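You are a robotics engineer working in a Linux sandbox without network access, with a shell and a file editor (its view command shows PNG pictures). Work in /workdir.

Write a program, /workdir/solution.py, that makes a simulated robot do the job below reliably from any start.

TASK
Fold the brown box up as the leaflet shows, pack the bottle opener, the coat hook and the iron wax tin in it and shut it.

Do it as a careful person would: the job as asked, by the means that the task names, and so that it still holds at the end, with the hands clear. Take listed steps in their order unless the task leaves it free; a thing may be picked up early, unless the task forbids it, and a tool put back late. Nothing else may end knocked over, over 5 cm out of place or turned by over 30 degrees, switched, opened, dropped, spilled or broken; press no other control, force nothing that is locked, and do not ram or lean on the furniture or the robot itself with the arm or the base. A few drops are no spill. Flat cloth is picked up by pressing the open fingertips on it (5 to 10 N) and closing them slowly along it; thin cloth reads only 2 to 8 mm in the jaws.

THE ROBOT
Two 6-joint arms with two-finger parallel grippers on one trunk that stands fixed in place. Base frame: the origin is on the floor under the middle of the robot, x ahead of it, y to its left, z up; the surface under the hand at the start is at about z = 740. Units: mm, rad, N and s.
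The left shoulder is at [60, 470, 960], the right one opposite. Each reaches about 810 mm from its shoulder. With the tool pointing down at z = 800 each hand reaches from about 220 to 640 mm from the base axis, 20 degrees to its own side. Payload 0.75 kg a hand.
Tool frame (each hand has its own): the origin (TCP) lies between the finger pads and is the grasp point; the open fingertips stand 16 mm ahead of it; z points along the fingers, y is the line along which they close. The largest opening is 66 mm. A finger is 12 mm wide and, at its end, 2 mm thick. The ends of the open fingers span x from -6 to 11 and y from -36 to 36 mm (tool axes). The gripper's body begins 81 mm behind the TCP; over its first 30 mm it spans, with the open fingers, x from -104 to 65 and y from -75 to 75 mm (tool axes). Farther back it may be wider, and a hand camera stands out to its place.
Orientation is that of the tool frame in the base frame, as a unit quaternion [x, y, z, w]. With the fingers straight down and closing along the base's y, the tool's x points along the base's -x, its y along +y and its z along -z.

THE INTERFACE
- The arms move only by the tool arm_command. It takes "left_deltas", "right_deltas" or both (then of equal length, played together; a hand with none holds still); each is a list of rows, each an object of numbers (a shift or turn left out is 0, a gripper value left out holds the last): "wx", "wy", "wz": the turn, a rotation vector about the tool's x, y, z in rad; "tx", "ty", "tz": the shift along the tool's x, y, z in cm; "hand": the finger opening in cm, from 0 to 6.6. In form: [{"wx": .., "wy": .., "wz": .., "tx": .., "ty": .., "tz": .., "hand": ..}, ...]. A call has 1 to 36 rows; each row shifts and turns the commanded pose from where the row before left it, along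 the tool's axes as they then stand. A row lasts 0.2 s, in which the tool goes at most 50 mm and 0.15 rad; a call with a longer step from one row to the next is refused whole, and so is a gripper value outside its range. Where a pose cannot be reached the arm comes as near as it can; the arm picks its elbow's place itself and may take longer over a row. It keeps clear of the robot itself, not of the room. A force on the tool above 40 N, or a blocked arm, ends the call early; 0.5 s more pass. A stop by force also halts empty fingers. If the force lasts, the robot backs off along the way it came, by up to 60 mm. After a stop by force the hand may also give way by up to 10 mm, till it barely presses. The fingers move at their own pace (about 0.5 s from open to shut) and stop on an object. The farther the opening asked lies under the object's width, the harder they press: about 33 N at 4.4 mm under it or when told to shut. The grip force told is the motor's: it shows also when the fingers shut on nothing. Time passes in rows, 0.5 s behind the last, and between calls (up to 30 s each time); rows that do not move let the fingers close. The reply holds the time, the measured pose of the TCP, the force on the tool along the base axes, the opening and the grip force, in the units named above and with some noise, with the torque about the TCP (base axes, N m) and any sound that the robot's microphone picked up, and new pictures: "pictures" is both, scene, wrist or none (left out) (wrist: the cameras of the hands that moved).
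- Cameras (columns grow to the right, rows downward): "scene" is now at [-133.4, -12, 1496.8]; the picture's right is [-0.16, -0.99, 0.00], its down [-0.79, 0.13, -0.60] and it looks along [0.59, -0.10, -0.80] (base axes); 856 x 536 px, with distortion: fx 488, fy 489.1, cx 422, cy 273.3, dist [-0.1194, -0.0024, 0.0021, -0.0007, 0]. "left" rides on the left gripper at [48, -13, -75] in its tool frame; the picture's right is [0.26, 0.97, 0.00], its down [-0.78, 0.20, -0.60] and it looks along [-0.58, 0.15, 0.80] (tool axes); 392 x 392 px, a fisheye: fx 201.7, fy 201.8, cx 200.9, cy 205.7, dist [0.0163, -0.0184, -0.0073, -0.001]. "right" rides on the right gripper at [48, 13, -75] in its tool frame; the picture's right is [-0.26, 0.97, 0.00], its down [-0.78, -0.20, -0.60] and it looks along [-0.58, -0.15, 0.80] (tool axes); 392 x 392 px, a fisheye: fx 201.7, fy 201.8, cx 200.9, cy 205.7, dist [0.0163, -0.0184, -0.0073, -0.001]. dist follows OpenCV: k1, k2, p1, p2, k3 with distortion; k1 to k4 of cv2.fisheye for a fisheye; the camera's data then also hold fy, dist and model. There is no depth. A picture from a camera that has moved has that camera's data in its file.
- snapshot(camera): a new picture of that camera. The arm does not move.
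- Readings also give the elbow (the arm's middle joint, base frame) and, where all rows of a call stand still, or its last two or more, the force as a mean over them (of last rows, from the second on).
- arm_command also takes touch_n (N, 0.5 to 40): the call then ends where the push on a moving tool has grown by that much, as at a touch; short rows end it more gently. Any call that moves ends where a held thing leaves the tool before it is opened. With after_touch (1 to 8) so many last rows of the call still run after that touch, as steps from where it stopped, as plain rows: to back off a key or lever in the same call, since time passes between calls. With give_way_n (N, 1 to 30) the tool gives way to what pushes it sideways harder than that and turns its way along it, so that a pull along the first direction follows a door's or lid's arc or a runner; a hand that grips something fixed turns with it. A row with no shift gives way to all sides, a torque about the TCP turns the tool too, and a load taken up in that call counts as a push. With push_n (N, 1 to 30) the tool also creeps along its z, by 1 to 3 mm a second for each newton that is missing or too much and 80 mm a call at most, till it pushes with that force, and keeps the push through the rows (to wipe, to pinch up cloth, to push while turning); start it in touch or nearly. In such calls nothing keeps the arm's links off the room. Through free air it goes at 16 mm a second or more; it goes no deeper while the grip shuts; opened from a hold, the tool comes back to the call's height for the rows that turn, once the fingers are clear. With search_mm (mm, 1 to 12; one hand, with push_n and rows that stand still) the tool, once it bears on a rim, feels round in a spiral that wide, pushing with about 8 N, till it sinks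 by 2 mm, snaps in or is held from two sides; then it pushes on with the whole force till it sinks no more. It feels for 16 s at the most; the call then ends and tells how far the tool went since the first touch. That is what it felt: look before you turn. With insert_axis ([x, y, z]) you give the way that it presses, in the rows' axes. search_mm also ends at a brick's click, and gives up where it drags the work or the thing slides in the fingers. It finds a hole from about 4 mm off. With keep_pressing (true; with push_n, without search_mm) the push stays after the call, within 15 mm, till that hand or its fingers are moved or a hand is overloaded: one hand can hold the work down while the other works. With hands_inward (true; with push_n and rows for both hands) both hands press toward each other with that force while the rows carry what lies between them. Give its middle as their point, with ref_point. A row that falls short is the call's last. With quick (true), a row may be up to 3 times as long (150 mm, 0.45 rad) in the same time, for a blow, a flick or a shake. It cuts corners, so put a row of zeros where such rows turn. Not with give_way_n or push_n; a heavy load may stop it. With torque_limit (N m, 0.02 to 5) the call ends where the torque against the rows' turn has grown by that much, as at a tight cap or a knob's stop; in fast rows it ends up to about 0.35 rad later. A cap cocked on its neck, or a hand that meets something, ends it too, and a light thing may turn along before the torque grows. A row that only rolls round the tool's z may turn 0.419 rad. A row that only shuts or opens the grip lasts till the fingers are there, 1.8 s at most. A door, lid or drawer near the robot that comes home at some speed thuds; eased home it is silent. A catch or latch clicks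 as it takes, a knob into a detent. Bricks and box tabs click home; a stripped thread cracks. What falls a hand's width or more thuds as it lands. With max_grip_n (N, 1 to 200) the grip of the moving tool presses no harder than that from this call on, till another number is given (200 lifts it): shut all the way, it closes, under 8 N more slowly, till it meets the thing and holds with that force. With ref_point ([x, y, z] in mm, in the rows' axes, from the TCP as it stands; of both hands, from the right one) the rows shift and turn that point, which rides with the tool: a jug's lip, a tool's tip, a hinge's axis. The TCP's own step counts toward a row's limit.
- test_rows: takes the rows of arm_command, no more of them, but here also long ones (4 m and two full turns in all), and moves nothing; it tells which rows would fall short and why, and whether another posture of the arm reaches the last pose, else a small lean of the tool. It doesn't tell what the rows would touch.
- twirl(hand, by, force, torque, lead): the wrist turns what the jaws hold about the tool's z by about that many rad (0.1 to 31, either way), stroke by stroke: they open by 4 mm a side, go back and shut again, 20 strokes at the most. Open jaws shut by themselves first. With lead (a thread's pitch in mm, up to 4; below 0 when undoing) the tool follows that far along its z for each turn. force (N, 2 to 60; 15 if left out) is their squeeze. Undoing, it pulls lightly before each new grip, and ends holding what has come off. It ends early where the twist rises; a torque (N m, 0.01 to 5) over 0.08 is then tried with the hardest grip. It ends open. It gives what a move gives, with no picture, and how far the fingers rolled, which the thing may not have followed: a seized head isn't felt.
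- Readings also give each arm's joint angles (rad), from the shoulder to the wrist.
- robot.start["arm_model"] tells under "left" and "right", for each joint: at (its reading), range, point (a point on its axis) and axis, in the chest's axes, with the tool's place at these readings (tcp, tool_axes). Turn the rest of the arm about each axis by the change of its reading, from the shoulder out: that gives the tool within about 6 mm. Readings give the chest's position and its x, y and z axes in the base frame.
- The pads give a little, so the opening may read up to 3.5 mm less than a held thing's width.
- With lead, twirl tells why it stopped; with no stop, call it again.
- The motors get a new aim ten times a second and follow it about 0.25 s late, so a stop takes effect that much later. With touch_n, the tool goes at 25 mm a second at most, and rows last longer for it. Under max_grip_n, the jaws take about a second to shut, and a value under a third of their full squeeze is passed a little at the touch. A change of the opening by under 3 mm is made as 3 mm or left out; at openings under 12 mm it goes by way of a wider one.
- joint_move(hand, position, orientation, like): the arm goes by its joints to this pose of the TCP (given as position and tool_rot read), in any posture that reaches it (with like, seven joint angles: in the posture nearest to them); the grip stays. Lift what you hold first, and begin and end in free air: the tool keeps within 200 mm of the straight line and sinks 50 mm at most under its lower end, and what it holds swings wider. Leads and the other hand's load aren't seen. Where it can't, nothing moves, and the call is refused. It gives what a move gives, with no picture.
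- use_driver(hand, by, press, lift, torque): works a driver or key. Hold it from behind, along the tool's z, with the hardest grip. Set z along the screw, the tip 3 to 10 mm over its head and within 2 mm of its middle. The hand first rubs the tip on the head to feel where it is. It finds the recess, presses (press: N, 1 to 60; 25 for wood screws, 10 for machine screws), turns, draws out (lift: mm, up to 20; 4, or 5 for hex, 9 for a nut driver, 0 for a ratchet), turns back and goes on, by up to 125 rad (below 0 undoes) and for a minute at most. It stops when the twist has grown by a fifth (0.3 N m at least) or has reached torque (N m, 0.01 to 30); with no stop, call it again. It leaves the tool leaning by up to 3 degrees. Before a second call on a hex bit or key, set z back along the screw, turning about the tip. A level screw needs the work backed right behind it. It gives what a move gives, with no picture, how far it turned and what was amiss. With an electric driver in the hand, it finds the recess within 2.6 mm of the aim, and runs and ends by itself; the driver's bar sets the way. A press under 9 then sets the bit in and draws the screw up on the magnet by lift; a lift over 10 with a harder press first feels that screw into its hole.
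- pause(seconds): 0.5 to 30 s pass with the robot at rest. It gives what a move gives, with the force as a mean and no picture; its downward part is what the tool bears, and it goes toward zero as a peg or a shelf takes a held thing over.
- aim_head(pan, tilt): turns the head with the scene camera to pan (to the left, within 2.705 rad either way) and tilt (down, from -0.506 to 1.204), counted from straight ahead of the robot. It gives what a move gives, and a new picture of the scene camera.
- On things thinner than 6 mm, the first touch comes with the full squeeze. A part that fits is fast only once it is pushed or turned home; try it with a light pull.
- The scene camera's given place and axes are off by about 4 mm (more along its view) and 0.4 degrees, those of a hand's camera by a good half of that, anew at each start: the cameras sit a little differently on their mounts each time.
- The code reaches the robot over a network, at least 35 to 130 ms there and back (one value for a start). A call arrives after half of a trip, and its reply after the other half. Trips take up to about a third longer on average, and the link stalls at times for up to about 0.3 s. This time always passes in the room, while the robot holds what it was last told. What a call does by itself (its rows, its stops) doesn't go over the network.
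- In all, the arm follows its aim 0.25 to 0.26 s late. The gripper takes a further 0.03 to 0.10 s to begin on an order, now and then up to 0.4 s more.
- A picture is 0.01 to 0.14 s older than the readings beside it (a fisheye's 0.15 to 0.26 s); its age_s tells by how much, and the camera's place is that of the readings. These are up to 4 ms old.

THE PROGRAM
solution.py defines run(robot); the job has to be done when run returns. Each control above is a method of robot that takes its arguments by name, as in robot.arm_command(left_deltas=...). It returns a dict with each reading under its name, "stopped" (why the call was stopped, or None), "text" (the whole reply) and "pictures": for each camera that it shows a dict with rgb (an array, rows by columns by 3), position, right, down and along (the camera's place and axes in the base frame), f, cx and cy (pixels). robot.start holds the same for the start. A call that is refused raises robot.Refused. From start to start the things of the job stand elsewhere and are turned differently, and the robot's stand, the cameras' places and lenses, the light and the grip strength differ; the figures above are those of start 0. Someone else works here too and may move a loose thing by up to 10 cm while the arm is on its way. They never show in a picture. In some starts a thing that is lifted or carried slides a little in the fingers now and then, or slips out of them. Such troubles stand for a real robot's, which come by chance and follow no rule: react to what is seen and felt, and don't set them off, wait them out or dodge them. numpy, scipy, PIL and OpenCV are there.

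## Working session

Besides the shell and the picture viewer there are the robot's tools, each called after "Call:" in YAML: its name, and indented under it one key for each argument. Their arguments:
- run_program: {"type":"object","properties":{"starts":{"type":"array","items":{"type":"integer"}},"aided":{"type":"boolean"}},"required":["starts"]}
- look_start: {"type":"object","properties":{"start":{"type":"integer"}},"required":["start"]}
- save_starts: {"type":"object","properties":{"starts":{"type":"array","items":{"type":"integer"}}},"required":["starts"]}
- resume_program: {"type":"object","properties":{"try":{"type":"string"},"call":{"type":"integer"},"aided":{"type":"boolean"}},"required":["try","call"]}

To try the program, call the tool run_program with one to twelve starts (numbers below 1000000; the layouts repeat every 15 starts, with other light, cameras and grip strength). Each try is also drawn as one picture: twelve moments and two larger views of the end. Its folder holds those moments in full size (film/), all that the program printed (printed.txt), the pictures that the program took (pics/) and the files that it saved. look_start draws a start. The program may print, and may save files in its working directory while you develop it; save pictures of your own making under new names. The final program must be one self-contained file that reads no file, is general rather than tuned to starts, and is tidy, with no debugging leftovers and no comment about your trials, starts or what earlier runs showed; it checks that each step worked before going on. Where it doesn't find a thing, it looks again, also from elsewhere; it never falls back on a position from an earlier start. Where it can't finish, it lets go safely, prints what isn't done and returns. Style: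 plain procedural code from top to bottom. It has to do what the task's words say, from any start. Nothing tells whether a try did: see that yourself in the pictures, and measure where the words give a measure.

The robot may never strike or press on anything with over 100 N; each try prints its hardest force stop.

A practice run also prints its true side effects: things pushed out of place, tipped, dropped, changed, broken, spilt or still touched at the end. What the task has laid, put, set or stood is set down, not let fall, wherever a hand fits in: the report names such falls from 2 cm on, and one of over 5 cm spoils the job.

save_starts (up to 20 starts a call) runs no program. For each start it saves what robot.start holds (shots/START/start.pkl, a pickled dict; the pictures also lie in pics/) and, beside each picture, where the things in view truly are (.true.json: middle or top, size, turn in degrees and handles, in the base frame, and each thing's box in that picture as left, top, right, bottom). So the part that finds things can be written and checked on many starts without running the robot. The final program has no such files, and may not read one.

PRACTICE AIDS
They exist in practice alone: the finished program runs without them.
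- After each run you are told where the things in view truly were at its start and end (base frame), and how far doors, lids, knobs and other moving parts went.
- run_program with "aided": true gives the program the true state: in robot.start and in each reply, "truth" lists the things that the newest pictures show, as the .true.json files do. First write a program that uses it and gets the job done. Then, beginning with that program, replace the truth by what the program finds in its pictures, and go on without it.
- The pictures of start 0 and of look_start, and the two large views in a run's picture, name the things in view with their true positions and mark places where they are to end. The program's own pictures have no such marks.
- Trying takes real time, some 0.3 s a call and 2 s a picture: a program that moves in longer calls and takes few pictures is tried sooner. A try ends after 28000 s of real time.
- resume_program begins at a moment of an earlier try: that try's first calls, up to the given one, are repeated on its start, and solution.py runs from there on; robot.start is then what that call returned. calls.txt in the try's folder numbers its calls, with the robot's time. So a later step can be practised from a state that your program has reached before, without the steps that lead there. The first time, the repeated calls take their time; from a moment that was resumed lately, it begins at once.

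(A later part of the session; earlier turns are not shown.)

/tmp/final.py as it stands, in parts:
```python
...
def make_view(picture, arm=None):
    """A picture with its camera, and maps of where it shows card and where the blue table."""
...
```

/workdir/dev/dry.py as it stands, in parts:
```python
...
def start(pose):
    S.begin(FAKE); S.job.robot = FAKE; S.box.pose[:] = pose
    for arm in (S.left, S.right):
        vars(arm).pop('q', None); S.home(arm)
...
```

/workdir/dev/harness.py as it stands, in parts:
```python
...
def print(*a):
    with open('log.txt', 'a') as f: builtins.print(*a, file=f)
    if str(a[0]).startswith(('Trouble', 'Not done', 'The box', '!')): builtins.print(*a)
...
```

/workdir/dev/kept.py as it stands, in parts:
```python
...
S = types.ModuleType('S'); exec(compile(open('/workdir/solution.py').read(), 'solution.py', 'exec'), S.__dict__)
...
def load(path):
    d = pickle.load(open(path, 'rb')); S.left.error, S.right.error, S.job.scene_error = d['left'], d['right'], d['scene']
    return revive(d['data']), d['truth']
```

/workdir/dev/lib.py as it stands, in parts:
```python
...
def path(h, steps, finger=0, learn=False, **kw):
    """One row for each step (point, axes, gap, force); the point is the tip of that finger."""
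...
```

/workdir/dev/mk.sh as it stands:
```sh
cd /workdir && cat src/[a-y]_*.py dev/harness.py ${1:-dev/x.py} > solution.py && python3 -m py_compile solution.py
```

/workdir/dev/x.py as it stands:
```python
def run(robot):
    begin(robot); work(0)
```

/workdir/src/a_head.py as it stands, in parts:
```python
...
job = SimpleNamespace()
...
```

```bash
cd /workdir; cat src/h_pack.py src/i_run.py; cat dev/harness.py; cat dev/kept.py; cat dev/tones.py
```

```text
# ---------------------------------------------------------------- packing

def arc(a, b, radius, begin, end):
    return [(a + radius * np.cos(t), b + radius * np.sin(t)) for t in np.radians(np.linspace(begin, end, 13))]


# Seen from above, each thing is a few strokes (points, width). It is gripped at a point across a width, and has
# its place (u, v, turn) in the box.
THINGS = {
    "bottle opener": SimpleNamespace(strokes=[([(-51, 0), (14, 0)], 16), (arc(38.5, 0, 15.5, 0, 360), 9)],
                                     grip=(3, 0), width=13, place=(-46, 4, 90)),
    "coat hook": SimpleNamespace(strokes=[([(51, 21), *arc(-33, 2, 19, 90, 270), (-19, -17), (-19, -22)], 9)],
                                 grip=(-4, 21), width=5, place=(31, 4, -90)),
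    "iron wax tin": SimpleNamespace(strokes=[([(0, 0), (0, 0)], 52)], grip=(0, 0), width=48, place=(3, -18, 90)),
}
BESIDE_BOX, PACKING_PLACE = (170, 780, -460, 120), (345, 40)
# Where the right hand looks from (x, y, turn) when the head's picture (None) does not show a thing.
LOOKOUTS = [None, (330, -190, 180), (480, -230, 0), (330, -330, 150), (400, -120, -70)]


def thing_shape(name, turn, step, size, wider=0):
    shape = np.zeros((2 * size + 1, 2 * size + 1), np.uint8)
    for points, width in THINGS[name].strokes:
        cells = np.array(points, float) @ about_z(turn)[:2, :2].T / step + size
        cv2.polylines(shape, [np.round(16 * cells[:, ::-1]).astype(np.int32, order="C")], False, 255,
                      int((width + wider) / step), cv2.LINE_AA, 4)
    return shape.astype(np.float32) / 255


def clear_of_fingers(view):
    """The part of a hand's picture that its open fingers and the lens's rim leave free."""
    clear = (view.bright > 5).astype(np.uint8)
    if view.arm:
        place, axes = true_pose(view.arm, view.q)
        for finger in (-1, 1):
            corners = [(2 + x * (7 + 0.33 * depth), finger * y, 18 - depth)
                       for depth in (0, 30, 60, 85) for x in (-1, 1) for y in (31 + 0.1 * depth, 38 + 0.45 * depth)]
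            cv2.fillConvexPoly(clear, cv2.convexHull(project(view, place + np.array(corners) @ axes.T).astype(np.int32)), 0)
    return clear


def find_things(view, names, area, on_card=False):
    """Lay the things' shapes on what differs in colour from the table or the card: for each, how well it fits and its pose."""
    step, size = 1.5, 48
    clear = clear_of_fingers(view) & (on_card or silhouette(view) == 0)
    (tone, places), (bright, _), (clear, _) = (from_above(view, image, step, TABLE + 9, area) for image in (view.tone, view.bright, clear))
    clear = clear > 0.9
    if on_card:
        tone *= (bright + 10) / np.maximum(bright + 6 - np.percentile(bright[clear], 1), 6)
        likeness = cv2.dilate((0.72 - tone / np.median(tone[clear])) / 0.25, np.ones((3, 3)))
    else:
        tone += 0.07 * np.clip(2 - 2 * bright / np.percentile(bright[clear], 70), 0, 1)
        likeness = (tone - np.percentile(tone[clear], 30) - 0.035) / 0.05
        # What is far wider than any of the things is not the blue table.
        clear &= cv2.morphologyEx((likeness > 0.5).astype(np.uint8), cv2.MORPH_OPEN, np.ones((50, 50))) == 0
    likeness = np.where(clear, np.clip(likeness, 0, 1), 0.3).astype(np.float32)
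    likeness = cv2.copyMakeBorder(likeness, size, size, size, size, cv2.BORDER_REPLICATE)
    found = {}
    for name in sorted(names, key=lambda name: -THINGS[name].width):
        def match(turn):
            shape = thing_shape(name, turn, step, size)
            margin = thing_shape(name, turn, step, size, 24) - thing_shape(name, turn, step, size, 8)
            score = cv2.matchTemplate(likeness, shape / shape.sum() - margin / margin.sum(), cv2.TM_CCORR)
            return score.max(), turn, np.unravel_index(score.argmax(), score.shape)

        turn = max(map(match, range(0, 360, 8)))[1]
        score, turn, (row, column) = max(map(match, np.arange(turn - 6, turn + 7, 1.5)))
        found[name] = score, vec(*places[row, column][:2], turn)
        if score > 0.65:
            likeness[row:row + 2 * size + 1, column:column + 2 * size + 1] *= 1 - thing_shape(name, turn, step, size, 10)
    DEV.like = likeness
    return found


def off_box(place):
    """How far a place lies outside the box's walls."""
    return np.max(np.abs(about_z(box.pose[2])[:2, :2].T @ (place[:2] - box.pose[:2])) - (HALF_LENGTH, HALF_WIDTH))


def on_thing(name, pose, height=3):
    """The place at which a thing with this pose is gripped."""
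    return vec(*pose[:2], TABLE + height + CARD * (off_box(pose) < 0)) + about_z(pose[2]) @ vec(*THINGS[name].grip, 0)


def pose_in_box(name):
    u, v, turn = THINGS[name].place
    return vec(*on_box(u, v, 0)[:2], box.pose[2] + turn)


def can_grip(at, axes):
    """Whether the right hand reaches this place and the air above it, with its body off the robot's stand."""
    body = at + np.array([(-115, 0, -111), (70, 0, -86), (0, 75, -92), (0, -75, -92)]) @ axes.T
    return (np.all((body[:, 0] > 185) | (body[:, 2] > 860)) and
            all(joints_for(right, at + vec(3, 3, height) - axes @ fingertip(0, 0), axes) is not None for height in (0, 80)))


def grip_turns(name, pose):
    """The turns of the hand at which it can take the thing, the least first."""
    turns = range(0, 360, 45) if name == "iron wax tin" else (pose[2], pose[2] + 180)
    return sorted(turns, key=lambda turn: abs((turn + 225) % 360 - 180))


def any_grip(name, pose):
    """The hand's axes for taking a thing where it lies, leaning toward the shoulder as little as will do."""
    at = on_thing(name, pose)
    back = (shoulder(right) - at)[:2] / np.linalg.norm((shoulder(right) - at)[:2])
    for lean in range(0, 50, 3):
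        for turn in grip_turns(name, pose):
            if can_grip(at, leaning(turn, *(lean * back))):
                return leaning(turn, *(lean * back))
    raise Trouble(f"the {name} lies out of reach")


def way_into_box(name, pose):
    """The hand's axes and place for taking the thing, and for setting it down in the box, or None."""
    goal = pose_in_box(name)
    for lean in range(0, 22, 3):
        for end in (box_axes(-90, 0, -lean), box_axes(90, 0, -lean)):
            for begin_turn in range(0, 360, 30) if name == "iron wax tin" else [pose[2]]:
                way = on_thing(name, pose), about_z(begin_turn - goal[2]) @ end, on_thing(name, goal), end
                if can_grip(*way[:2]) and can_grip(*way[2:]):
                    return way
    return None


def way_nearer(name, pose, others):
    """The same for setting it down on a free spot of the table that is easy to reach."""
    axes = any_grip(name, pose)
    spots = [vec(x, y, pose[2]) for x in range(330, 550, 30) for y in range(-310, -170, 30)]
    spots = [spot for spot in spots if can_grip(on_thing(name, spot), axes) and way_into_box(name, spot)]
    if not spots:
        raise Trouble(f"there is no spot to which the {name} can be moved")
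    spot = max(spots, key=lambda spot: min([150] + [np.linalg.norm(spot[:2] - other[:2]) for other in others])
               - np.linalg.norm(spot[:2] - (400, -240)) / 20)
    return on_thing(name, pose), axes, on_thing(name, spot), axes


def seek(name, names, attempt):
    """Find a thing on the table, from the head or else from the hand, and make sure of it from right above."""
    first = attempt // 2
    for lookout in LOOKOUTS[first:] + LOOKOUTS[:first]:
        if lookout:
            view = look_from(right, vec(*lookout[:2], TABLE + 200), leaning(lookout[2]))
        else:
            park(right)
            view = locate()[0]
        found = find_things(view, names, BESIDE_BOX)
        dev("found", *(f"{n[:4]} {s:.2f} {p}" for n, (s, p) in found.items()))
        score, pose = found[name]
        for _ in range(3):
            if score < 0.55:
                break
            way, before = way_into_box(name, pose), pose
            view = look_from(right, on_thing(name, pose, 80), way[1] if way else any_grip(name, pose))
            score, pose = find_things(view, [name], around(pose, 150))[name]
            dev("close", f"{score:.2f}", pose)
            keep("close", view)
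            if score > 0.62 and np.linalg.norm(pose[:2] - before[:2]) < 25:
                return pose, [other for key, (fits, other) in found.items() if key != name and fits > 0.55]
    raise Trouble(f"the {name} is not to be seen")


def carry_thing(name, begin, begin_axes, end, end_axes):
    """Take a thing and set it down; gives whether it was still in the fingers then."""
    width = THINGS[name].width
    gap = min(width + 24, OPEN)

    def holds():
        return width - 5 < read_gap(right) < width + 5 and read_gap(right) > 1.2

    begin = begin + vec(0, 0, tip_drop(begin_axes) + gap / 2 * abs(begin_axes[2, 1]))
    end = end + vec(0, 0, tip_drop(end_axes) + gap / 2 * abs(end_axes[2, 1]))
    swing(right, begin + vec(0, 0, 70), begin_axes, gap)
    move(right, dict(at=begin + vec(0, 0, 26)), pace=20)
    learn_trim(right)
    move(right, dict(at=begin), pace=7)
    if read_tip(right, 0)[2] < begin[2] + 6:
        move(right, dict(gap=0.0), pace=OPEN, max_grip_n=30)
        wait(1)
        job.carrying = holds()
        dev("gripped", read_gap(right))
    for at, axes in ((begin + vec(0, 0, 72), begin_axes), (end + vec(0, 0, 68), end_axes)):
        if holds():
            swing(right, at, axes)
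    if holds():
        move(right, dict(at=end + vec(0, 0, 8)), pace=12)
        move(right, dict(at=end, push=press(3)), pace=3)
        dev("set", read_gap(right), read_tip(right, 0) - end)
    done, job.carrying = holds(), False
    move(right, dict(gap=min(read_gap(right) + 14, OPEN)), pace=OPEN)
    wait(0.5)
    rise(right, 75)
    return done


def pack(name):
    """Put one of the things that still lie on the table into the box, and see that it lies in its place there."""
    pose, regrips = None, 0
    for attempt in range(8):
        if pose is None:
            pose, others = seek(name, job.unpacked, attempt)
        crowded = 0 < off_box(on_thing(name, pose)) < 48
        place_box(*(PACKING_PLACE + vec(0, 70) * crowded), 18)
        park(left)
        way = None if crowded else way_into_box(name, pose)
        set_down, pose = carry_thing(name, *(way or way_nearer(name, pose, others))), None
        if way:
            view = look_from(right, way[2] + vec(0, 0, 80), way[3])
            score, found = find_things(view, [name] + [other for other in THINGS if other not in job.unpacked], around(box.pose, 85), True)[name]
            dev("inside", f"{score:.2f}", found, pose_in_box(name))
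            keep("packed", view)
            miss = (found - pose_in_box(name) + 180) % 360 - 180
            astray = score > 0.66 and (np.linalg.norm(miss[:2]) > 12 or abs(miss[2]) > 15 and name != "iron wax tin")
            if (set_down and not astray) or (score > 0.66 and regrips > 1):
                return
            if score > 0.66:
                pose, regrips = found, regrips + 1
    raise Trouble(f"the {name} is not packed")


def pack_things():
    while job.unpacked:
        locate()
        pack(job.unpacked[0])
        job.unpacked.pop(0)
    park(right)



# ---------------------------------------------------------------- the job

STEPS = [("finding the blank", find_blank),
         ("gauging the left hand", lambda: survey(left)),
         ("gauging the right hand", lambda: survey(right)),
         ("folding the sides", fold_sides),
         ("folding the ears", fold_ears),
         ("raising the front wall", raise_front),
         ("locking the front wall", lock_front),
         ("folding the wings", fold_wings),
         ("tilting the lid", tilt_lid),
         ("raising the rear wall and the flap", raise_lid),
         ("packing the things", pack_things),
         ("shutting the lid", shut_lid)]


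def try_step(what, step):
    """Do a step, beginning it anew whenever something goes wrong; gives whether it worked."""
    for attempt in range(6):
        try:
            if attempt:
                withdraw()
            step()
            return True
        except (Trouble, job.robot.Refused) as trouble:
            print(f"Trouble in {what}: {trouble}")
            dev("where", [f'{f.name}:{f.lineno}' for f in traceback.extract_tb(trouble.__traceback__)][1:])
    return False


def run(robot):
    job.robot, job.reply = robot, robot.start
    job.clicks, job.carrying, job.unpacked = 0, False, list(THINGS)
    job.scene_error, left.error, right.error = np.zeros(len(SCENE_SPREAD)), np.zeros(len(ERROR_SPREAD)), np.zeros(len(ERROR_SPREAD))
    box.pose, box.folds = np.zeros(3), np.zeros(len(PANELS))
    for number, (what, step) in enumerate(STEPS):
        if not try_step(what, step):
            with suppress(robot.Refused):
                withdraw()
            print("Not done:", ", ".join(what for what, _ in STEPS[number:]))
            return
    print("The box is folded, packed and shut.")

# ---------------------------------------------------------------- DEV
import pickle, copy, traceback
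np.set_printoptions(precision=1, suppress=True, linewidth=220)
import builtins
def print(*a):
    with open('log.txt', 'a') as f: builtins.print(*a, file=f)
    if str(a[0]).startswith(('Trouble', 'Not done', 'The box', '!')): builtins.print(*a)
LAYOUTS = [(433,10),(424,103),(448,73),(419,82),(441,74),(367,11),(399,69),(323,109),(441,164),(410,57),(406,96),(424,92),(431,54),(413,79),(431,166)]
def layout(robot):
    T = robot.start['truth']; T = T['things'] if isinstance(T, dict) else T
    c = [t for t in T if t['name'] == 'brown box'][0]['centre']
    return int(np.argmin(np.linalg.norm(np.array(LAYOUTS) - c[:2], axis=1)))
SHORT = {'left side': 'near', 'right side': 'far', 'left front ear': 'nfe', 'left back ear': 'nbe', 'right front ear': 'ffe', 'right back ear': 'fbe',
         'front wall': 'front', 'wall top': 'top', 'inner wall': 'inner', 'back wall': 'back', 'lid': 'lid', 'left lid wing': 'nw', 'right lid wing': 'fw', 'lid flap': 'flap'}
class Proxy:
    def __init__(s, robot, n): s.r = robot; s.n = n; s.start = robot.start; s.Refused = robot.Refused; s.truth = {}; s.shown = {}; s.loud = True
    def __getattr__(s, name):
        def call(**kw):
            r = getattr(s.r, name)(**kw); s.n += 1
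            T = r.get('truth', []); T = T['things'] if isinstance(T, dict) else T
            for t in T: s.truth[t['name']] = t
            if name == 'joint_move' and DEV.all: print(f' {s.n} joint_move', r['left_contact_force'], r['left_position'], r['right_position'], [l for l in r['text'].split('\n') if not l.startswith(('left_', 'right_', 'time', 'chest', 'head', 'left joints', 'right joints', 'stops so far'))])
            if name == 'arm_command' and r['stopped']: print(f' {s.n} stop', r['left_contact_force'], r['left_position'], r['right_position'])
            if name == 'arm_command' and DEV.always and not DEV.quiet:
                arm = left if 'left_deltas' in kw else right; old = job.reply; job.reply = r
                a, b = true_pose(arm, arm.q), true_pose(arm, read_joints(arm)); job.reply = old
                tip = lambda P: P[0] + P[1] @ fingertip(0, 0)
                B = about_z(box.pose[2]).T if hasattr(box, 'pose') else np.eye(3); o = on_box(0, 0, 0) if hasattr(box, 'pose') else 0
                extra = [l for l in r['text'].split('\n') if not l.startswith(('left_', 'right_', 'time', 'chest', 'head', 'left joints', 'right joints', 'stops so far'))]
                f = lambda x: ' '.join('%.0f' % y for y in x); g = lambda x: ' '.join('%.1f' % y for y in x)
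                ch = s.changes()
                if ch or extra or DEV.all: print(f" {s.n}{arm.name[0]} [{f(B @ (tip(a) - o))}] e[{f(B @ (tip(b) - tip(a)))}] F{r[arm.name + '_contact_force'][2]:.0f} g{r[arm.name + '_finger_gap']:.1f}/{r[arm.name + '_gripper_force']:.0f}", ch, *extra)
            return r
        return call
    def changes(s, every=False):
        out = []
        for n, t in sorted(s.truth.items()):
            if n == 'brown box': k, v, x = 'box', np.array([*t['centre'], t['yaw'], t['tilt']]), f"{t['centre'][0]:.0f},{t['centre'][1]:.0f},{t['centre'][2] - 741:.0f}/{t['yaw']:.0f}/{t['tilt']}"
            elif n[10:] in SHORT: k, v, x = SHORT[n[10:]], np.array([t['now']]), '%.1f' % t['now']
            else: continue
            if np.abs(v - s.shown.get(k, 0)).max() > 0.7 or every and np.abs(v).max() > 0.7: out.append(f'{k}={x}'); s.shown[k] = v
        return ' '.join(out)
DEV = SimpleNamespace(all=False, quiet=False, always=True, kept=[], stop=None, once=None)
def dev(*a):
    ch = job.robot.changes()
    if a != ('held',) or ch: print(f'#{job.robot.n}', *a, ch)
def keep(name, data):
    def slim(x):
        if isinstance(x, SimpleNamespace) and hasattr(x, 'tone'):
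            return SimpleNamespace(**{k: (v.astype(np.uint8) if k == 'rgb' else v.name if k == 'arm' and v else v) for k, v in vars(x).items() if k not in ('tone', 'bright', 'card', 'table')})
        if isinstance(x, (list, tuple)): return [slim(y) for y in x]
        return x
    pickle.dump(dict(data=slim(data), left=left.error, right=right.error, scene=job.scene_error, truth=job.robot.truth), open(f'{job.robot.n:04d}_{name}.pkl', 'wb'))
def mark(name):
    pickle.dump((job.robot.n, vars(left), vars(right), vars(box), {k: v for k, v in vars(job).items() if k not in ('robot',)}, job.robot.truth), open(f'mark_{name}.pkl', 'wb'))
    print(f'MARK {name} call={job.robot.n} t={job.reply["time"]:.0f}', job.robot.changes(name in ('5', '7', '10', '12')))
def resume(robot, path):
    n, l, r, b, j, t = pickle.load(open(path, 'rb'))
    vars(left).update(l); vars(right).update(r); vars(box).update(b); vars(job).update(j); job.robot = Proxy(robot, n); job.robot.truth = t; job.robot.changes()
    vars(job).setdefault('carrying', False); vars(job).setdefault('unpacked', list(THINGS)); DEV.quiet = True
    for arm in (left, right):
        if not hasattr(arm, 'trim'): arm.trim, arm.aim = np.zeros(3), arm.q
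def begin(robot):
    job.robot, job.reply, job.scene_error, box.folds = Proxy(robot, 0), robot.start, np.zeros(6), np.zeros(len(PANELS))
    job.clicks, job.carrying, job.unpacked, box.pose, DEV.quiet = 0, False, list(THINGS), np.zeros(3), True
    for arm in (left, right):
        arm.error = np.zeros(len(ERROR_SPREAD))
def work(first):
    for number, (what, step) in list(enumerate(STEPS))[first:]:
        if what == DEV.stop: return
        if not try_step(what, step):
            withdraw(); print("Not done:", what); return
        mark(str(number + 1))
    print("The box is folded, packed and shut.")
def snap(*names):
    for n in names: job.robot.snapshot(camera=n)
def T(n):
    long = {v: k for k, v in SHORT.items()}
    return job.robot.truth['brown box ' + long[n]]['now']
def true_box():
    if hasattr(DEV, 'dry'): return
    t = job.robot.truth['brown box']; box.pose = vec(t['centre'][0] + 2.2, t['centre'][1] - 1.7, t['yaw'] + 0.4)
def true_fold(*names):
    if hasattr(DEV, 'dry'): return
    for n in names: box.folds[NUMBER[{'nw': 'near wing', 'fw': 'far wing'}.get(n, n)]] = T(n)

def resume_any(robot):
    import glob
    for path in sorted(glob.glob('/workdir/runs/*/mark_*.pkl'), reverse=True)[:400]:
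        try: j = pickle.load(open(path, 'rb'))[4]
        except Exception: continue
        if abs(j['reply']['time'] - robot.start['time']) < 1.6 and np.abs(np.array(j['reply']['left_position']) - robot.start['left_position']).max() < 0.6:
            resume(robot, path); return int(path.split('_')[-1][:-4])
    raise SystemExit('no mark')
"""Load kept views for offline work."""
import sys, pickle, types, numpy as np, cv2
S = types.ModuleType('S'); exec(compile(open('/workdir/solution.py').read(), 'solution.py', 'exec'), S.__dict__)
def revive(x):
    if isinstance(x, types.SimpleNamespace) and hasattr(x, 'rgb'):
        S.job.reply = None; arm = getattr(S, x.arm) if x.arm else None
        old = S.read_joints; S.read_joints = lambda a: x.q
        blur = cv2.GaussianBlur; cv2.GaussianBlur = lambda im, *a: im
        v = S.make_view(dict(rgb=x.rgb, position=x.place, right=x.axes[:, 0], down=x.axes[:, 1], along=x.axes[:, 2], f=x.focal[0], fy=x.focal[1], cx=x.middle[0], cy=x.middle[1], dist=x.lens), arm)
        S.read_joints = old; cv2.GaussianBlur = blur
        return v
    if isinstance(x, (list, tuple)): return [revive(y) for y in x]
    return x
def load(path):
    d = pickle.load(open(path, 'rb')); S.left.error, S.right.error, S.job.scene_error = d['left'], d['right'], d['scene']
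    return revive(d['data']), d['truth']
import sys,glob; sys.path.insert(0,'/workdir/dev')
from kept import *
for d in sorted(glob.glob('/workdir/runs/07[4678]_start*')):
    out=[d[14:]]
    for side in ('left','right'):
        f=glob.glob(d+f'/*survey_{side}.pkl')
        if not f: continue
        (views,touch),T=load(f[0]); t=T['brown box']; S.box.pose=S.vec(t['centre'][0]+2.2,t['centre'][1]-1.7,t['yaw']+.4); S.box.folds=np.zeros(len(S.PANELS))
        for name,vs in (('scene',views[:1]),(side,views[1:]))[side=='right':]:
            C,B,Cb,Bb=[],[],[],[]
            for v in vs:
                m=S.silhouette(v); cl=S.clear_of_fingers(v)>0
                i=(cv2.erode(m,np.ones((9,9)))>0)&cl; o=(cv2.dilate(m,np.ones((25,25)))>cv2.dilate(m,np.ones((11,11))))&cl
                C+=list(v.tone[i]);B+=list(v.tone[o]);Cb+=list(v.bright[i]);Bb+=list(v.bright[o])
            out.append('%s c%.2f(%.2f) t%.2f b%3.0f/%3.0f'%(name[0],np.median(C),np.percentile(C,3),np.median(B),np.median(Cb),np.median(Bb)))
    print(' | '.join(out))
```

```bash
cd /workdir; ls shots | tr '\n' ' '; echo; ls shots/0 shots/0/pics; sh dev/mk.sh; python3 dev/tones.py; ls runs | tail -30 | tr '\n' ' '
```

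```text
0 1 10 11 12 13 14 2 3 4 5 6 7 8 9 
shots/0:
pics
start.pkl

shots/0/pics:
000_left.json
000_left.png
000_left.true.json
000_right.json
000_right.png
000_right.true.json
000_scene.json
000_scene.png
000_scene.true.json
074_start15 | s c0.18(0.13) t-0.10 b167/165 | l c0.15(0.10) t-0.08 b187/183 | r c0.13(0.08) t-0.10 b191/192
074_start16 | s c0.21(0.15) t-0.06 b161/158 | l c0.14(0.09) t-0.08 b173/185 | r c0.14(0.08) t-0.09 b179/180
074_start19 | s c0.16(0.13) t-0.08 b197/197 | l c0.14(0.12) t-0.04 b203/206 | r c0.12(0.09) t-0.06 b203/207
074_start22 | s c0.21(0.02) t-0.06 b166/163 | l c0.14(0.09) t-0.09 b176/182 | r c0.17(0.11) t-0.06 b158/170
074_start23 | s c0.17(0.12) t-0.10 b170/169 | l c0.14(0.11) t-0.07 b176/182 | r c0.14(0.10) t-0.07 b200/209
076_start16 | s c0.21(0.15) t-0.06 b161/158 | l c0.14(0.09) t-0.08 b173/185 | r c0.14(0.08) t-0.09 b179/179
076_start17 | s c0.19(0.16) t-0.08 b175/171 | l c0.13(0.09) t-0.10 b169/163 | r c0.14(0.10) t-0.08 b189/184
076_start19 | s c0.16(0.13) t-0.08 b197/197 | l c0.14(0.12) t-0.04 b203/206 | r c0.12(0.09) t-0.06 b203/207
076_start22 | s c0.21(0.02) t-0.06 b166/163 | l c0.14(0.09) t-0.09 b177/183 | r c0.17(0.11) t-0.06 b158/170
076_start29 | s c0.19(0.17) t-0.07 b211/207 | l c0.12(0.10) t-0.08 b184/184 | r c0.13(0.10) t-0.08 b215/197
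077_start18 | s c0.16(0.13) t-0.09 b170/171 | l c0.11(0.09) t-0.08 b190/193 | r c0.13(0.11) t-0.06 b203/213
077_start21 | s c0.18(0.14) t-0.06 b187/185 | l c0.13(0.12) t-0.04 b195/197 | r c0.12(0.10) t-0.06 b203/210
077_start24 | s c0.19(0.13) t-0.08 b199/199 | l c0.15(0.11) t-0.07 b188/194 | r c0.18(0.13) t-0.04 b180/189
077_start26 | s c0.16(0.11) t-0.11 b181/180 | l c0.13(0.09) t-0.09 b183/182 | r c0.14(0.08) t-0.08 b171/175
077_start28 | s c0.15(0.10) t-0.12 b185/184 | l c0.12(0.09) t-0.08 b165/168 | r c0.13(0.09) t-0.08 b173/183
078_start30 | s c0.11(0.09) t-0.12 b203/205 | l c0.08(0.07) t-0.10 b212/210
078_start31 | s c0.15(0.11) t-0.09 b166/167 | l c0.10(0.08) t-0.08 b188/191 | r c0.09(0.08) t-0.08 b197/199
078_start32 | s c0.18(0.14) t-0.09 b154/152 | l c0.13(0.09) t-0.10 b172/168 | r c0.15(0.11) t-0.07 b177/172
078_start34 | s c0.14(0.10) t-0.12 b168/167 | l c0.11(0.08) t-0.10 b193/193 | r c0.12(0.08) t-0.09 b195/196
078_start35 | s c0.19(0.13) t-0.07 b171/172 | l c0.10(0.08) t-0.11 b183/191 | r c0.17(0.13) t-0.03 b207/209
078_start37 | s c0.16(-0.01) t-0.09 b174/174 | l c0.11(0.09) t-0.08 b181/190 | r c0.13(0.10) t-0.06 b184/192
078_start38 | s c0.19(0.15) t-0.07 b173/171 | l c0.16(0.13) t-0.04 b202/210 | r c0.15(0.11) t-0.06 b180/187
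078_start40 | s c0.17(0.00) t-0.08 b171/172 | l c0.12(0.11) t-0.05 b191/199 | r c0.11(0.10) t-0.07 b183/190
078_start42 | s c0.13(0.10) t-0.11 b190/192 | l c0.11(0.09) t-0.07 b211/214 | r c0.12(0.10) t-0.06 b198/202
078_start44 | s c0.19(0.16) t-0.08 b174/170 | l c0.15(0.12) t-0.06 b198/194 | r c0.16(0.13) t-0.05 b180/165
071_start8 072_start12 073_start12 074_start15 074_start16 074_start19 074_start22 074_start23 075_start19 075_start22 076_start16 076_start17 076_start19 076_start22 076_start29 077_start18 077_start21 077_start24 077_start26 077_start28 078_start30 078_start31 078_start32 078_start34 078_start35 078_start37 078_start38 078_start40 078_start42 078_start44 
```

Call:
save_starts:
  starts: [1000,1001,1002,1003,1004,1005,1006,1007,1008,1009,1010,1011,1012,1013,1014,1015,1016,1017,1018,1019]

```text
shots/1000: start.pkl, pics/000_scene.true.json, pics/000_right.true.json, pics/000_left.true.json
shots/1001: start.pkl, pics/000_scene.true.json, pics/000_right.true.json, pics/000_left.true.json
shots/1002: start.pkl, pics/000_scene.true.json, pics/000_right.true.json, pics/000_left.true.json
shots/1003: start.pkl, pics/000_scene.true.json, pics/000_right.true.json, pics/000_left.true.json
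shots/1004: start.pkl, pics/000_scene.true.json, pics/000_right.true.json, pics/000_left.true.json
shots/1005: start.pkl, pics/000_scene.true.json, pics/000_right.true.json, pics/000_left.true.json
shots/1006: start.pkl, pics/000_scene.true.json, pics/000_right.true.json, pics/000_left.true.json
shots/1007: start.pkl, pics/000_scene.true.json, pics/000_right.true.json, pics/000_left.true.json
shots/1008: start.pkl, pics/000_scene.true.json, pics/000_right.true.json, pics/000_left.true.json
shots/1009: start.pkl, pics/000_scene.true.json, pics/000_right.true.json, pics/000_left.true.json
shots/1010: start.pkl, pics/000_scene.true.json, pics/000_right.true.json, pics/000_left.true.json
shots/1011: start.pkl, pics/000_scene.true.json, pics/000_right.true.json, pics/000_left.true.json
shots/1012: start.pkl, pics/000_scene.true.json, pics/000_right.true.json, pics/000_left.true.json
shots/1013: start.pkl, pics/000_scene.true.json, pics/000_right.true.json, pics/000_left.true.json
shots/1014: start.pkl, pics/000_scene.true.json, pics/000_right.true.json, pics/000_left.true.json
shots/1015: start.pkl, pics/000_scene.true.json, pics/000_right.true.json, pics/000_left.true.json
shots/1016: start.pkl, pics/000_scene.true.json, pics/000_right.true.json, pics/000_left.true.json
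shots/1017: start.pkl, pics/000_scene.true.json, pics/000_right.true.json, pics/000_left.true.json
shots/1018: start.pkl, pics/000_scene.true.json, pics/000_right.true.json, pics/000_left.true.json
shots/1019: start.pkl, pics/000_scene.true.json, pics/000_right.true.json, pics/000_left.true.json
```

Call:
save_starts:
  starts: [1020,1021,1022,1023,1024,1025,1026,1027,1028,1029,1030,1031,1032,1033,1034,1035,1036,1037,1038,1039]

```text
shots/1020: start.pkl, pics/000_scene.true.json, pics/000_right.true.json, pics/000_left.true.json
shots/1021: start.pkl, pics/000_scene.true.json, pics/000_right.true.json, pics/000_left.true.json
shots/1022: start.pkl, pics/000_scene.true.json, pics/000_right.true.json, pics/000_left.true.json
shots/1023: start.pkl, pics/000_scene.true.json, pics/000_right.true.json, pics/000_left.true.json
shots/1024: start.pkl, pics/000_scene.true.json, pics/000_right.true.json, pics/000_left.true.json
shots/1025: start.pkl, pics/000_scene.true.json, pics/000_right.true.json, pics/000_left.true.json
shots/1026: start.pkl, pics/000_scene.true.json, pics/000_right.true.json, pics/000_left.true.json
shots/1027: start.pkl, pics/000_scene.true.json, pics/000_right.true.json, pics/000_left.true.json
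shots/1028: start.pkl, pics/000_scene.true.json, pics/000_right.true.json, pics/000_left.true.json
shots/1029: start.pkl, pics/000_scene.true.json, pics/000_right.true.json, pics/000_left.true.json
shots/1030: start.pkl, pics/000_scene.true.json, pics/000_right.true.json, pics/000_left.true.json
shots/1031: start.pkl, pics/000_scene.true.json, pics/000_right.true.json, pics/000_left.true.json
shots/1032: start.pkl, pics/000_scene.true.json, pics/000_right.true.json, pics/000_left.true.json
shots/1033: start.pkl, pics/000_scene.true.json, pics/000_right.true.json, pics/000_left.true.json
shots/1034: start.pkl, pics/000_scene.true.json, pics/000_right.true.json, pics/000_left.true.json
shots/1035: start.pkl, pics/000_scene.true.json, pics/000_right.true.json, pics/000_left.true.json
shots/1036: start.pkl, pics/000_scene.true.json, pics/000_right.true.json, pics/000_left.true.json
shots/1037: start.pkl, pics/000_scene.true.json, pics/000_right.true.json, pics/000_left.true.json
shots/1038: start.pkl, pics/000_scene.true.json, pics/000_right.true.json, pics/000_left.true.json
shots/1039: start.pkl, pics/000_scene.true.json, pics/000_right.true.json, pics/000_left.true.json
```

Call:
save_starts:
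  starts: [1040,1041,1042,1043,1044,1045,1046,1047,1048,1049,1050,1051,1052,1053,1054,1055,1056,1057,1058,30]

```text
shots/1040: start.pkl, pics/000_scene.true.json, pics/000_right.true.json, pics/000_left.true.json
shots/1041: start.pkl, pics/000_scene.true.json, pics/000_right.true.json, pics/000_left.true.json
shots/1042: start.pkl, pics/000_scene.true.json, pics/000_right.true.json, pics/000_left.true.json
shots/1043: start.pkl, pics/000_scene.true.json, pics/000_right.true.json, pics/000_left.true.json
shots/1044: start.pkl, pics/000_scene.true.json, pics/000_right.true.json, pics/000_left.true.json
shots/1045: start.pkl, pics/000_scene.true.json, pics/000_right.true.json, pics/000_left.true.json
shots/1046: start.pkl, pics/000_scene.true.json, pics/000_right.true.json, pics/000_left.true.json
shots/1047: start.pkl, pics/000_scene.true.json, pics/000_right.true.json, pics/000_left.true.json
shots/1048: start.pkl, pics/000_scene.true.json, pics/000_right.true.json, pics/000_left.true.json
shots/1049: start.pkl, pics/000_scene.true.json, pics/000_right.true.json, pics/000_left.true.json
shots/1050: start.pkl, pics/000_scene.true.json, pics/000_right.true.json, pics/000_left.true.json
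shots/1051: start.pkl, pics/000_scene.true.json, pics/000_right.true.json, pics/000_left.true.json
shots/1052: start.pkl, pics/000_scene.true.json, pics/000_right.true.json, pics/000_left.true.json
shots/1053: start.pkl, pics/000_scene.true.json, pics/000_right.true.json, pics/000_left.true.json
shots/1054: start.pkl, pics/000_scene.true.json, pics/000_right.true.json, pics/000_left.true.json
shots/1055: start.pkl, pics/000_scene.true.json, pics/000_right.true.json, pics/000_left.true.json
shots/1056: start.pkl, pics/000_scene.true.json, pics/000_right.true.json, pics/000_left.true.json
shots/1057: start.pkl, pics/000_scene.true.json, pics/000_right.true.json, pics/000_left.true.json
shots/1058: start.pkl, pics/000_scene.true.json, pics/000_right.true.json, pics/000_left.true.json
shots/30: start.pkl, pics/000_scene.true.json, pics/000_right.true.json, pics/000_left.true.json
```

```bash
cd /workdir; cat > dev/casts.py <<'E'
import sys,glob,pickle; sys.path.insert(0,'/workdir/dev')
from kept import *
rows=[];ims=[]
for d in sorted(glob.glob('/workdir/shots/*'),key=lambda s:int(s.split('/')[-1])):
    st=pickle.load(open(d+'/start.pkl','rb')); S.job.reply=st
    out=[int(d.split('/')[-1])]
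    for cam in ('scene','left','right'):
        p=st['pictures'][cam]; v=S.make_view(p)
        t=v.tone[v.bright>110]
        lo=np.median(t[t<np.percentile(t,50)]) 
        out+= [np.percentile(t,25),np.percentile(t,97),np.median(v.bright[v.bright>110])]
    rows.append(out); ims.append(st['pictures']['scene']['rgb'])
R=np.array(rows); np.set_printoptions(precision=3,suppress=True,linewidth=200)
print(np.percentile(R,[0,5,25,50,75,95,100],axis=0))
o=np.argsort(R[:,1]); print(R[o[:5]]);print(R[o[-5:]])
cv2.imwrite('/workdir/pics/casts.png',np.vstack([np.hstack([cv2.resize(ims[i],(428,268))[...,::-1] for i in g]) for g in (o[:3],o[-3:])]))
E
python3 dev/casts.py
```

```text
[[   0.      -0.136    0.114  131.977   -0.131    0.017  151.736   -0.133    0.065  133.173]
 [   3.7     -0.114    0.131  150.71    -0.094    0.117  174.659   -0.1      0.104  178.279]
 [1002.5     -0.094    0.154  163.714   -0.081    0.139  186.247   -0.084    0.129  187.824]
 [1021.      -0.075    0.171  170.94    -0.065    0.154  195.213   -0.065    0.147  197.017]
 [1039.5     -0.065    0.183  182.016   -0.051    0.167  204.067   -0.053    0.164  208.783]
 [1054.3     -0.043    0.213  194.534   -0.033    0.186  233.627   -0.039    0.182  223.589]
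 [1058.       0.015    0.283  207.009   -0.       0.207  244.022    0.004    0.219  240.854]]
[[1019.      -0.136    0.133  169.197   -0.086    0.139  186.936   -0.082    0.144  191.805]
 [1032.      -0.133    0.137  164.166   -0.094    0.137  196.077   -0.049    0.182  208.973]
 [1008.      -0.118    0.131  156.478   -0.089    0.136  191.038   -0.055    0.168  180.021]
 [1003.      -0.118    0.158  155.164   -0.078    0.157  166.318   -0.083    0.153  179.518]
 [  13.      -0.113    0.135  171.242   -0.075    0.138  195.907   -0.098    0.116  186.645]]
[[1037.      -0.045    0.199  181.062   -0.059    0.138  178.95    -0.054    0.141  190.023]
 [1036.      -0.037    0.185  167.361   -0.017    0.199  199.012   -0.096    0.12   208.593]
 [1056.      -0.034    0.221  182.329   -0.041    0.185  193.806   -0.042    0.18   199.65 ]
 [1029.       0.012    0.283  151.188   -0.087    0.146  175.3     -0.09     0.147  179.163]
 [1053.       0.015    0.265  178.047   -0.082    0.147  207.885   -0.073    0.15   206.914]]
```

View /workdir/pics/casts.png

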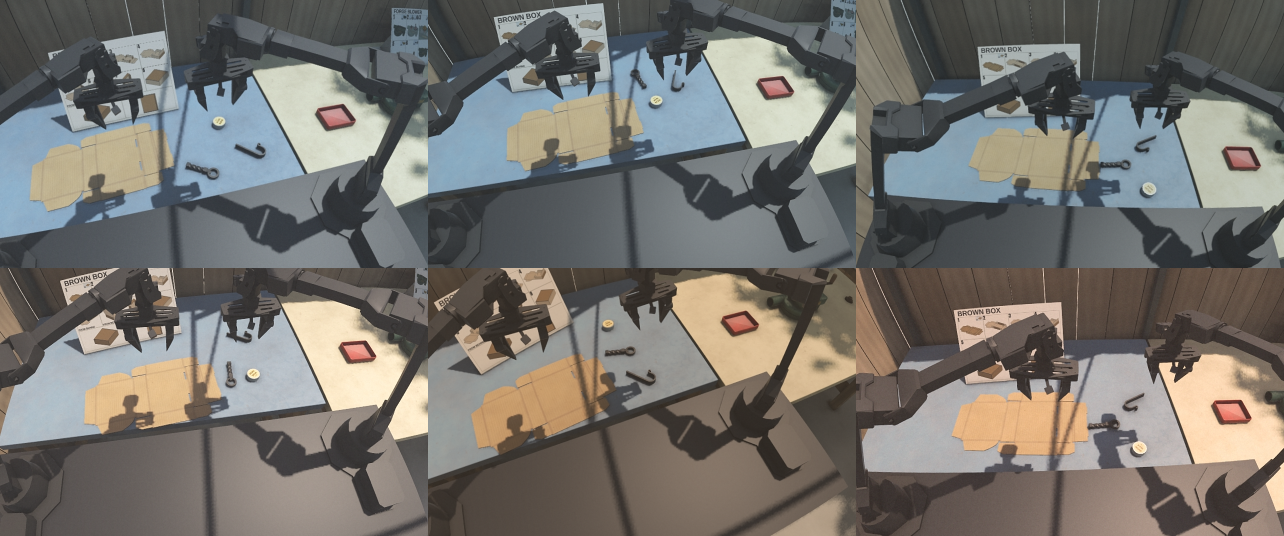

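```bash
cd /workdir; cat > dev/casts2.py <<'E'
import sys,glob,pickle; sys.path.insert(0,'/workdir/dev')
from kept import *
rows=[];ims=[]
for d in sorted(glob.glob('/workdir/shots/*'),key=lambda s:int(s.split('/')[-1])):
    st=pickle.load(open(d+'/start.pkl','rb')); S.job.reply=st
    for cam in ('left','right'):
        p=st['pictures'][cam]; v=S.make_view(p)
        t=v.tone[v.bright>110]
        rows.append([int(d.split('/')[-1]),cam=='right',np.percentile(t,25),np.percentile(t,97),np.median(v.bright[v.bright>110])]); ims.append(p['rgb'])
R=np.array(rows); np.set_printoptions(precision=3,suppress=True,linewidth=200)
o=np.argsort(R[:,4]); o2=np.argsort(R[:,3]-R[:,2]); o3=np.argsort(R[:,2])
G=[o[-5:], o2[:5], [*o[:2],o3[0],*o3[-2:]]]
for g in G: print(R[g])
cv2.imwrite('/workdir/pics/casts.png',np.vstack([np.hstack([cv2.resize(ims[i],(260,260))[...,::-1] for i in g]) for g in G]))
E
python3 dev/casts2.py
```

```text
[[1028.       0.      -0.04     0.174  235.167]
 [1049.       0.      -0.131    0.017  235.572]
 [1049.       1.      -0.058    0.115  236.096]
 [  11.       1.      -0.049    0.145  240.854]
 [1017.       0.      -0.       0.169  244.022]]
[[1049.       0.      -0.131    0.017  235.572]
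 [1052.       1.      -0.04     0.126  234.647]
 [1017.       0.      -0.       0.169  244.022]
 [1007.       1.      -0.086    0.085  217.542]
 [1049.       1.      -0.058    0.115  236.096]]
[[1013.       1.      -0.128    0.097  133.173]
 [1035.       0.      -0.075    0.157  151.736]
 [1000.       1.      -0.133    0.065  185.435]
 [1017.       0.      -0.       0.169  244.022]
 [1028.       1.       0.004    0.219  193.646]]
```

View /workdir/pics/casts.png

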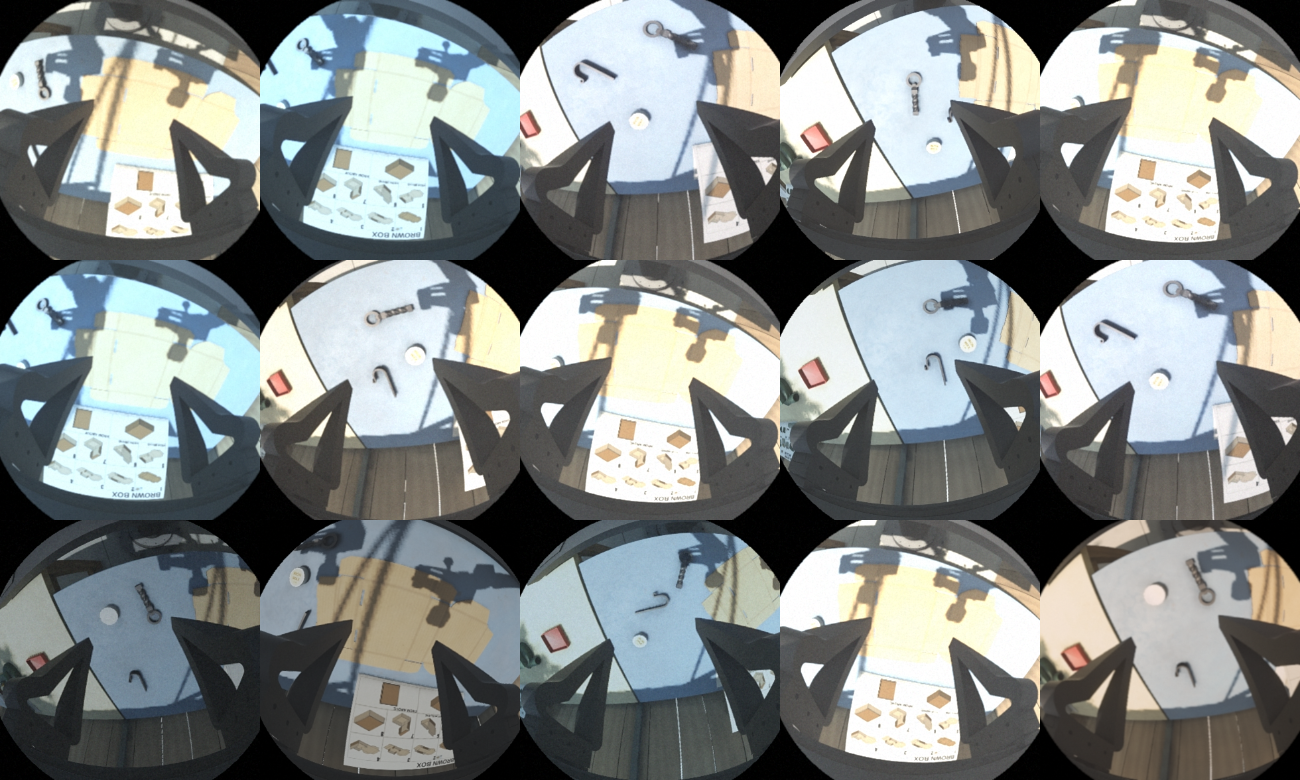

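```bash
cd /workdir; cat > /tmp/e.py <<'E'
import sys,glob,pickle; sys.path.insert(0,'/workdir/dev')
from kept import *
np.set_printoptions(precision=2,suppress=True,linewidth=200)
for k in (30,11,8,12):
    st=pickle.load(open(f'/workdir/shots/{k}/start.pkl','rb')); S.job.reply=st
    for cam in ('left','right'):
        v=S.make_view(st['pictures'][cam]); b=v.bright[v.bright>110]
        f=sorted(glob.glob(f'/workdir/runs/*_start{k}/*survey_{cam}.pkl'))
        if not f: continue
        (views,touch),T=load(f[-1])
        print(k,cam,'start %.0f'%np.median(b),'survey',[int(np.median(v.bright[v.bright>110])) for v in views[1:]], np.array([np.percentile(v.tone[v.bright>110],(15,85)).mean() for v in views[1:]]))
E
python3 /tmp/e.py
```

```text
30 left start 208 survey [206, 210, 217, 227, 216, 211, 225] [-0.01  0.01 -0.01 -0.01 -0.   -0.01  0.01]
8 left start 189 survey [189, 217, 203, 198, 183, 175, 195] [0.04 0.04 0.03 0.04 0.04 0.04 0.04]
8 right start 198 survey [195, 196, 199, 189, 195, 193, 189] [0.06 0.06 0.06 0.06 0.07 0.07 0.06]
12 left start 195 survey [173, 188, 182, 173, 188, 197, 196] [0.03 0.04 0.04 0.04 0.04 0.07 0.05]
12 right start 209 survey [208, 201, 218, 206, 207, 217, 211] [0.05 0.05 0.05 0.05 0.06 0.06 0.07]
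```

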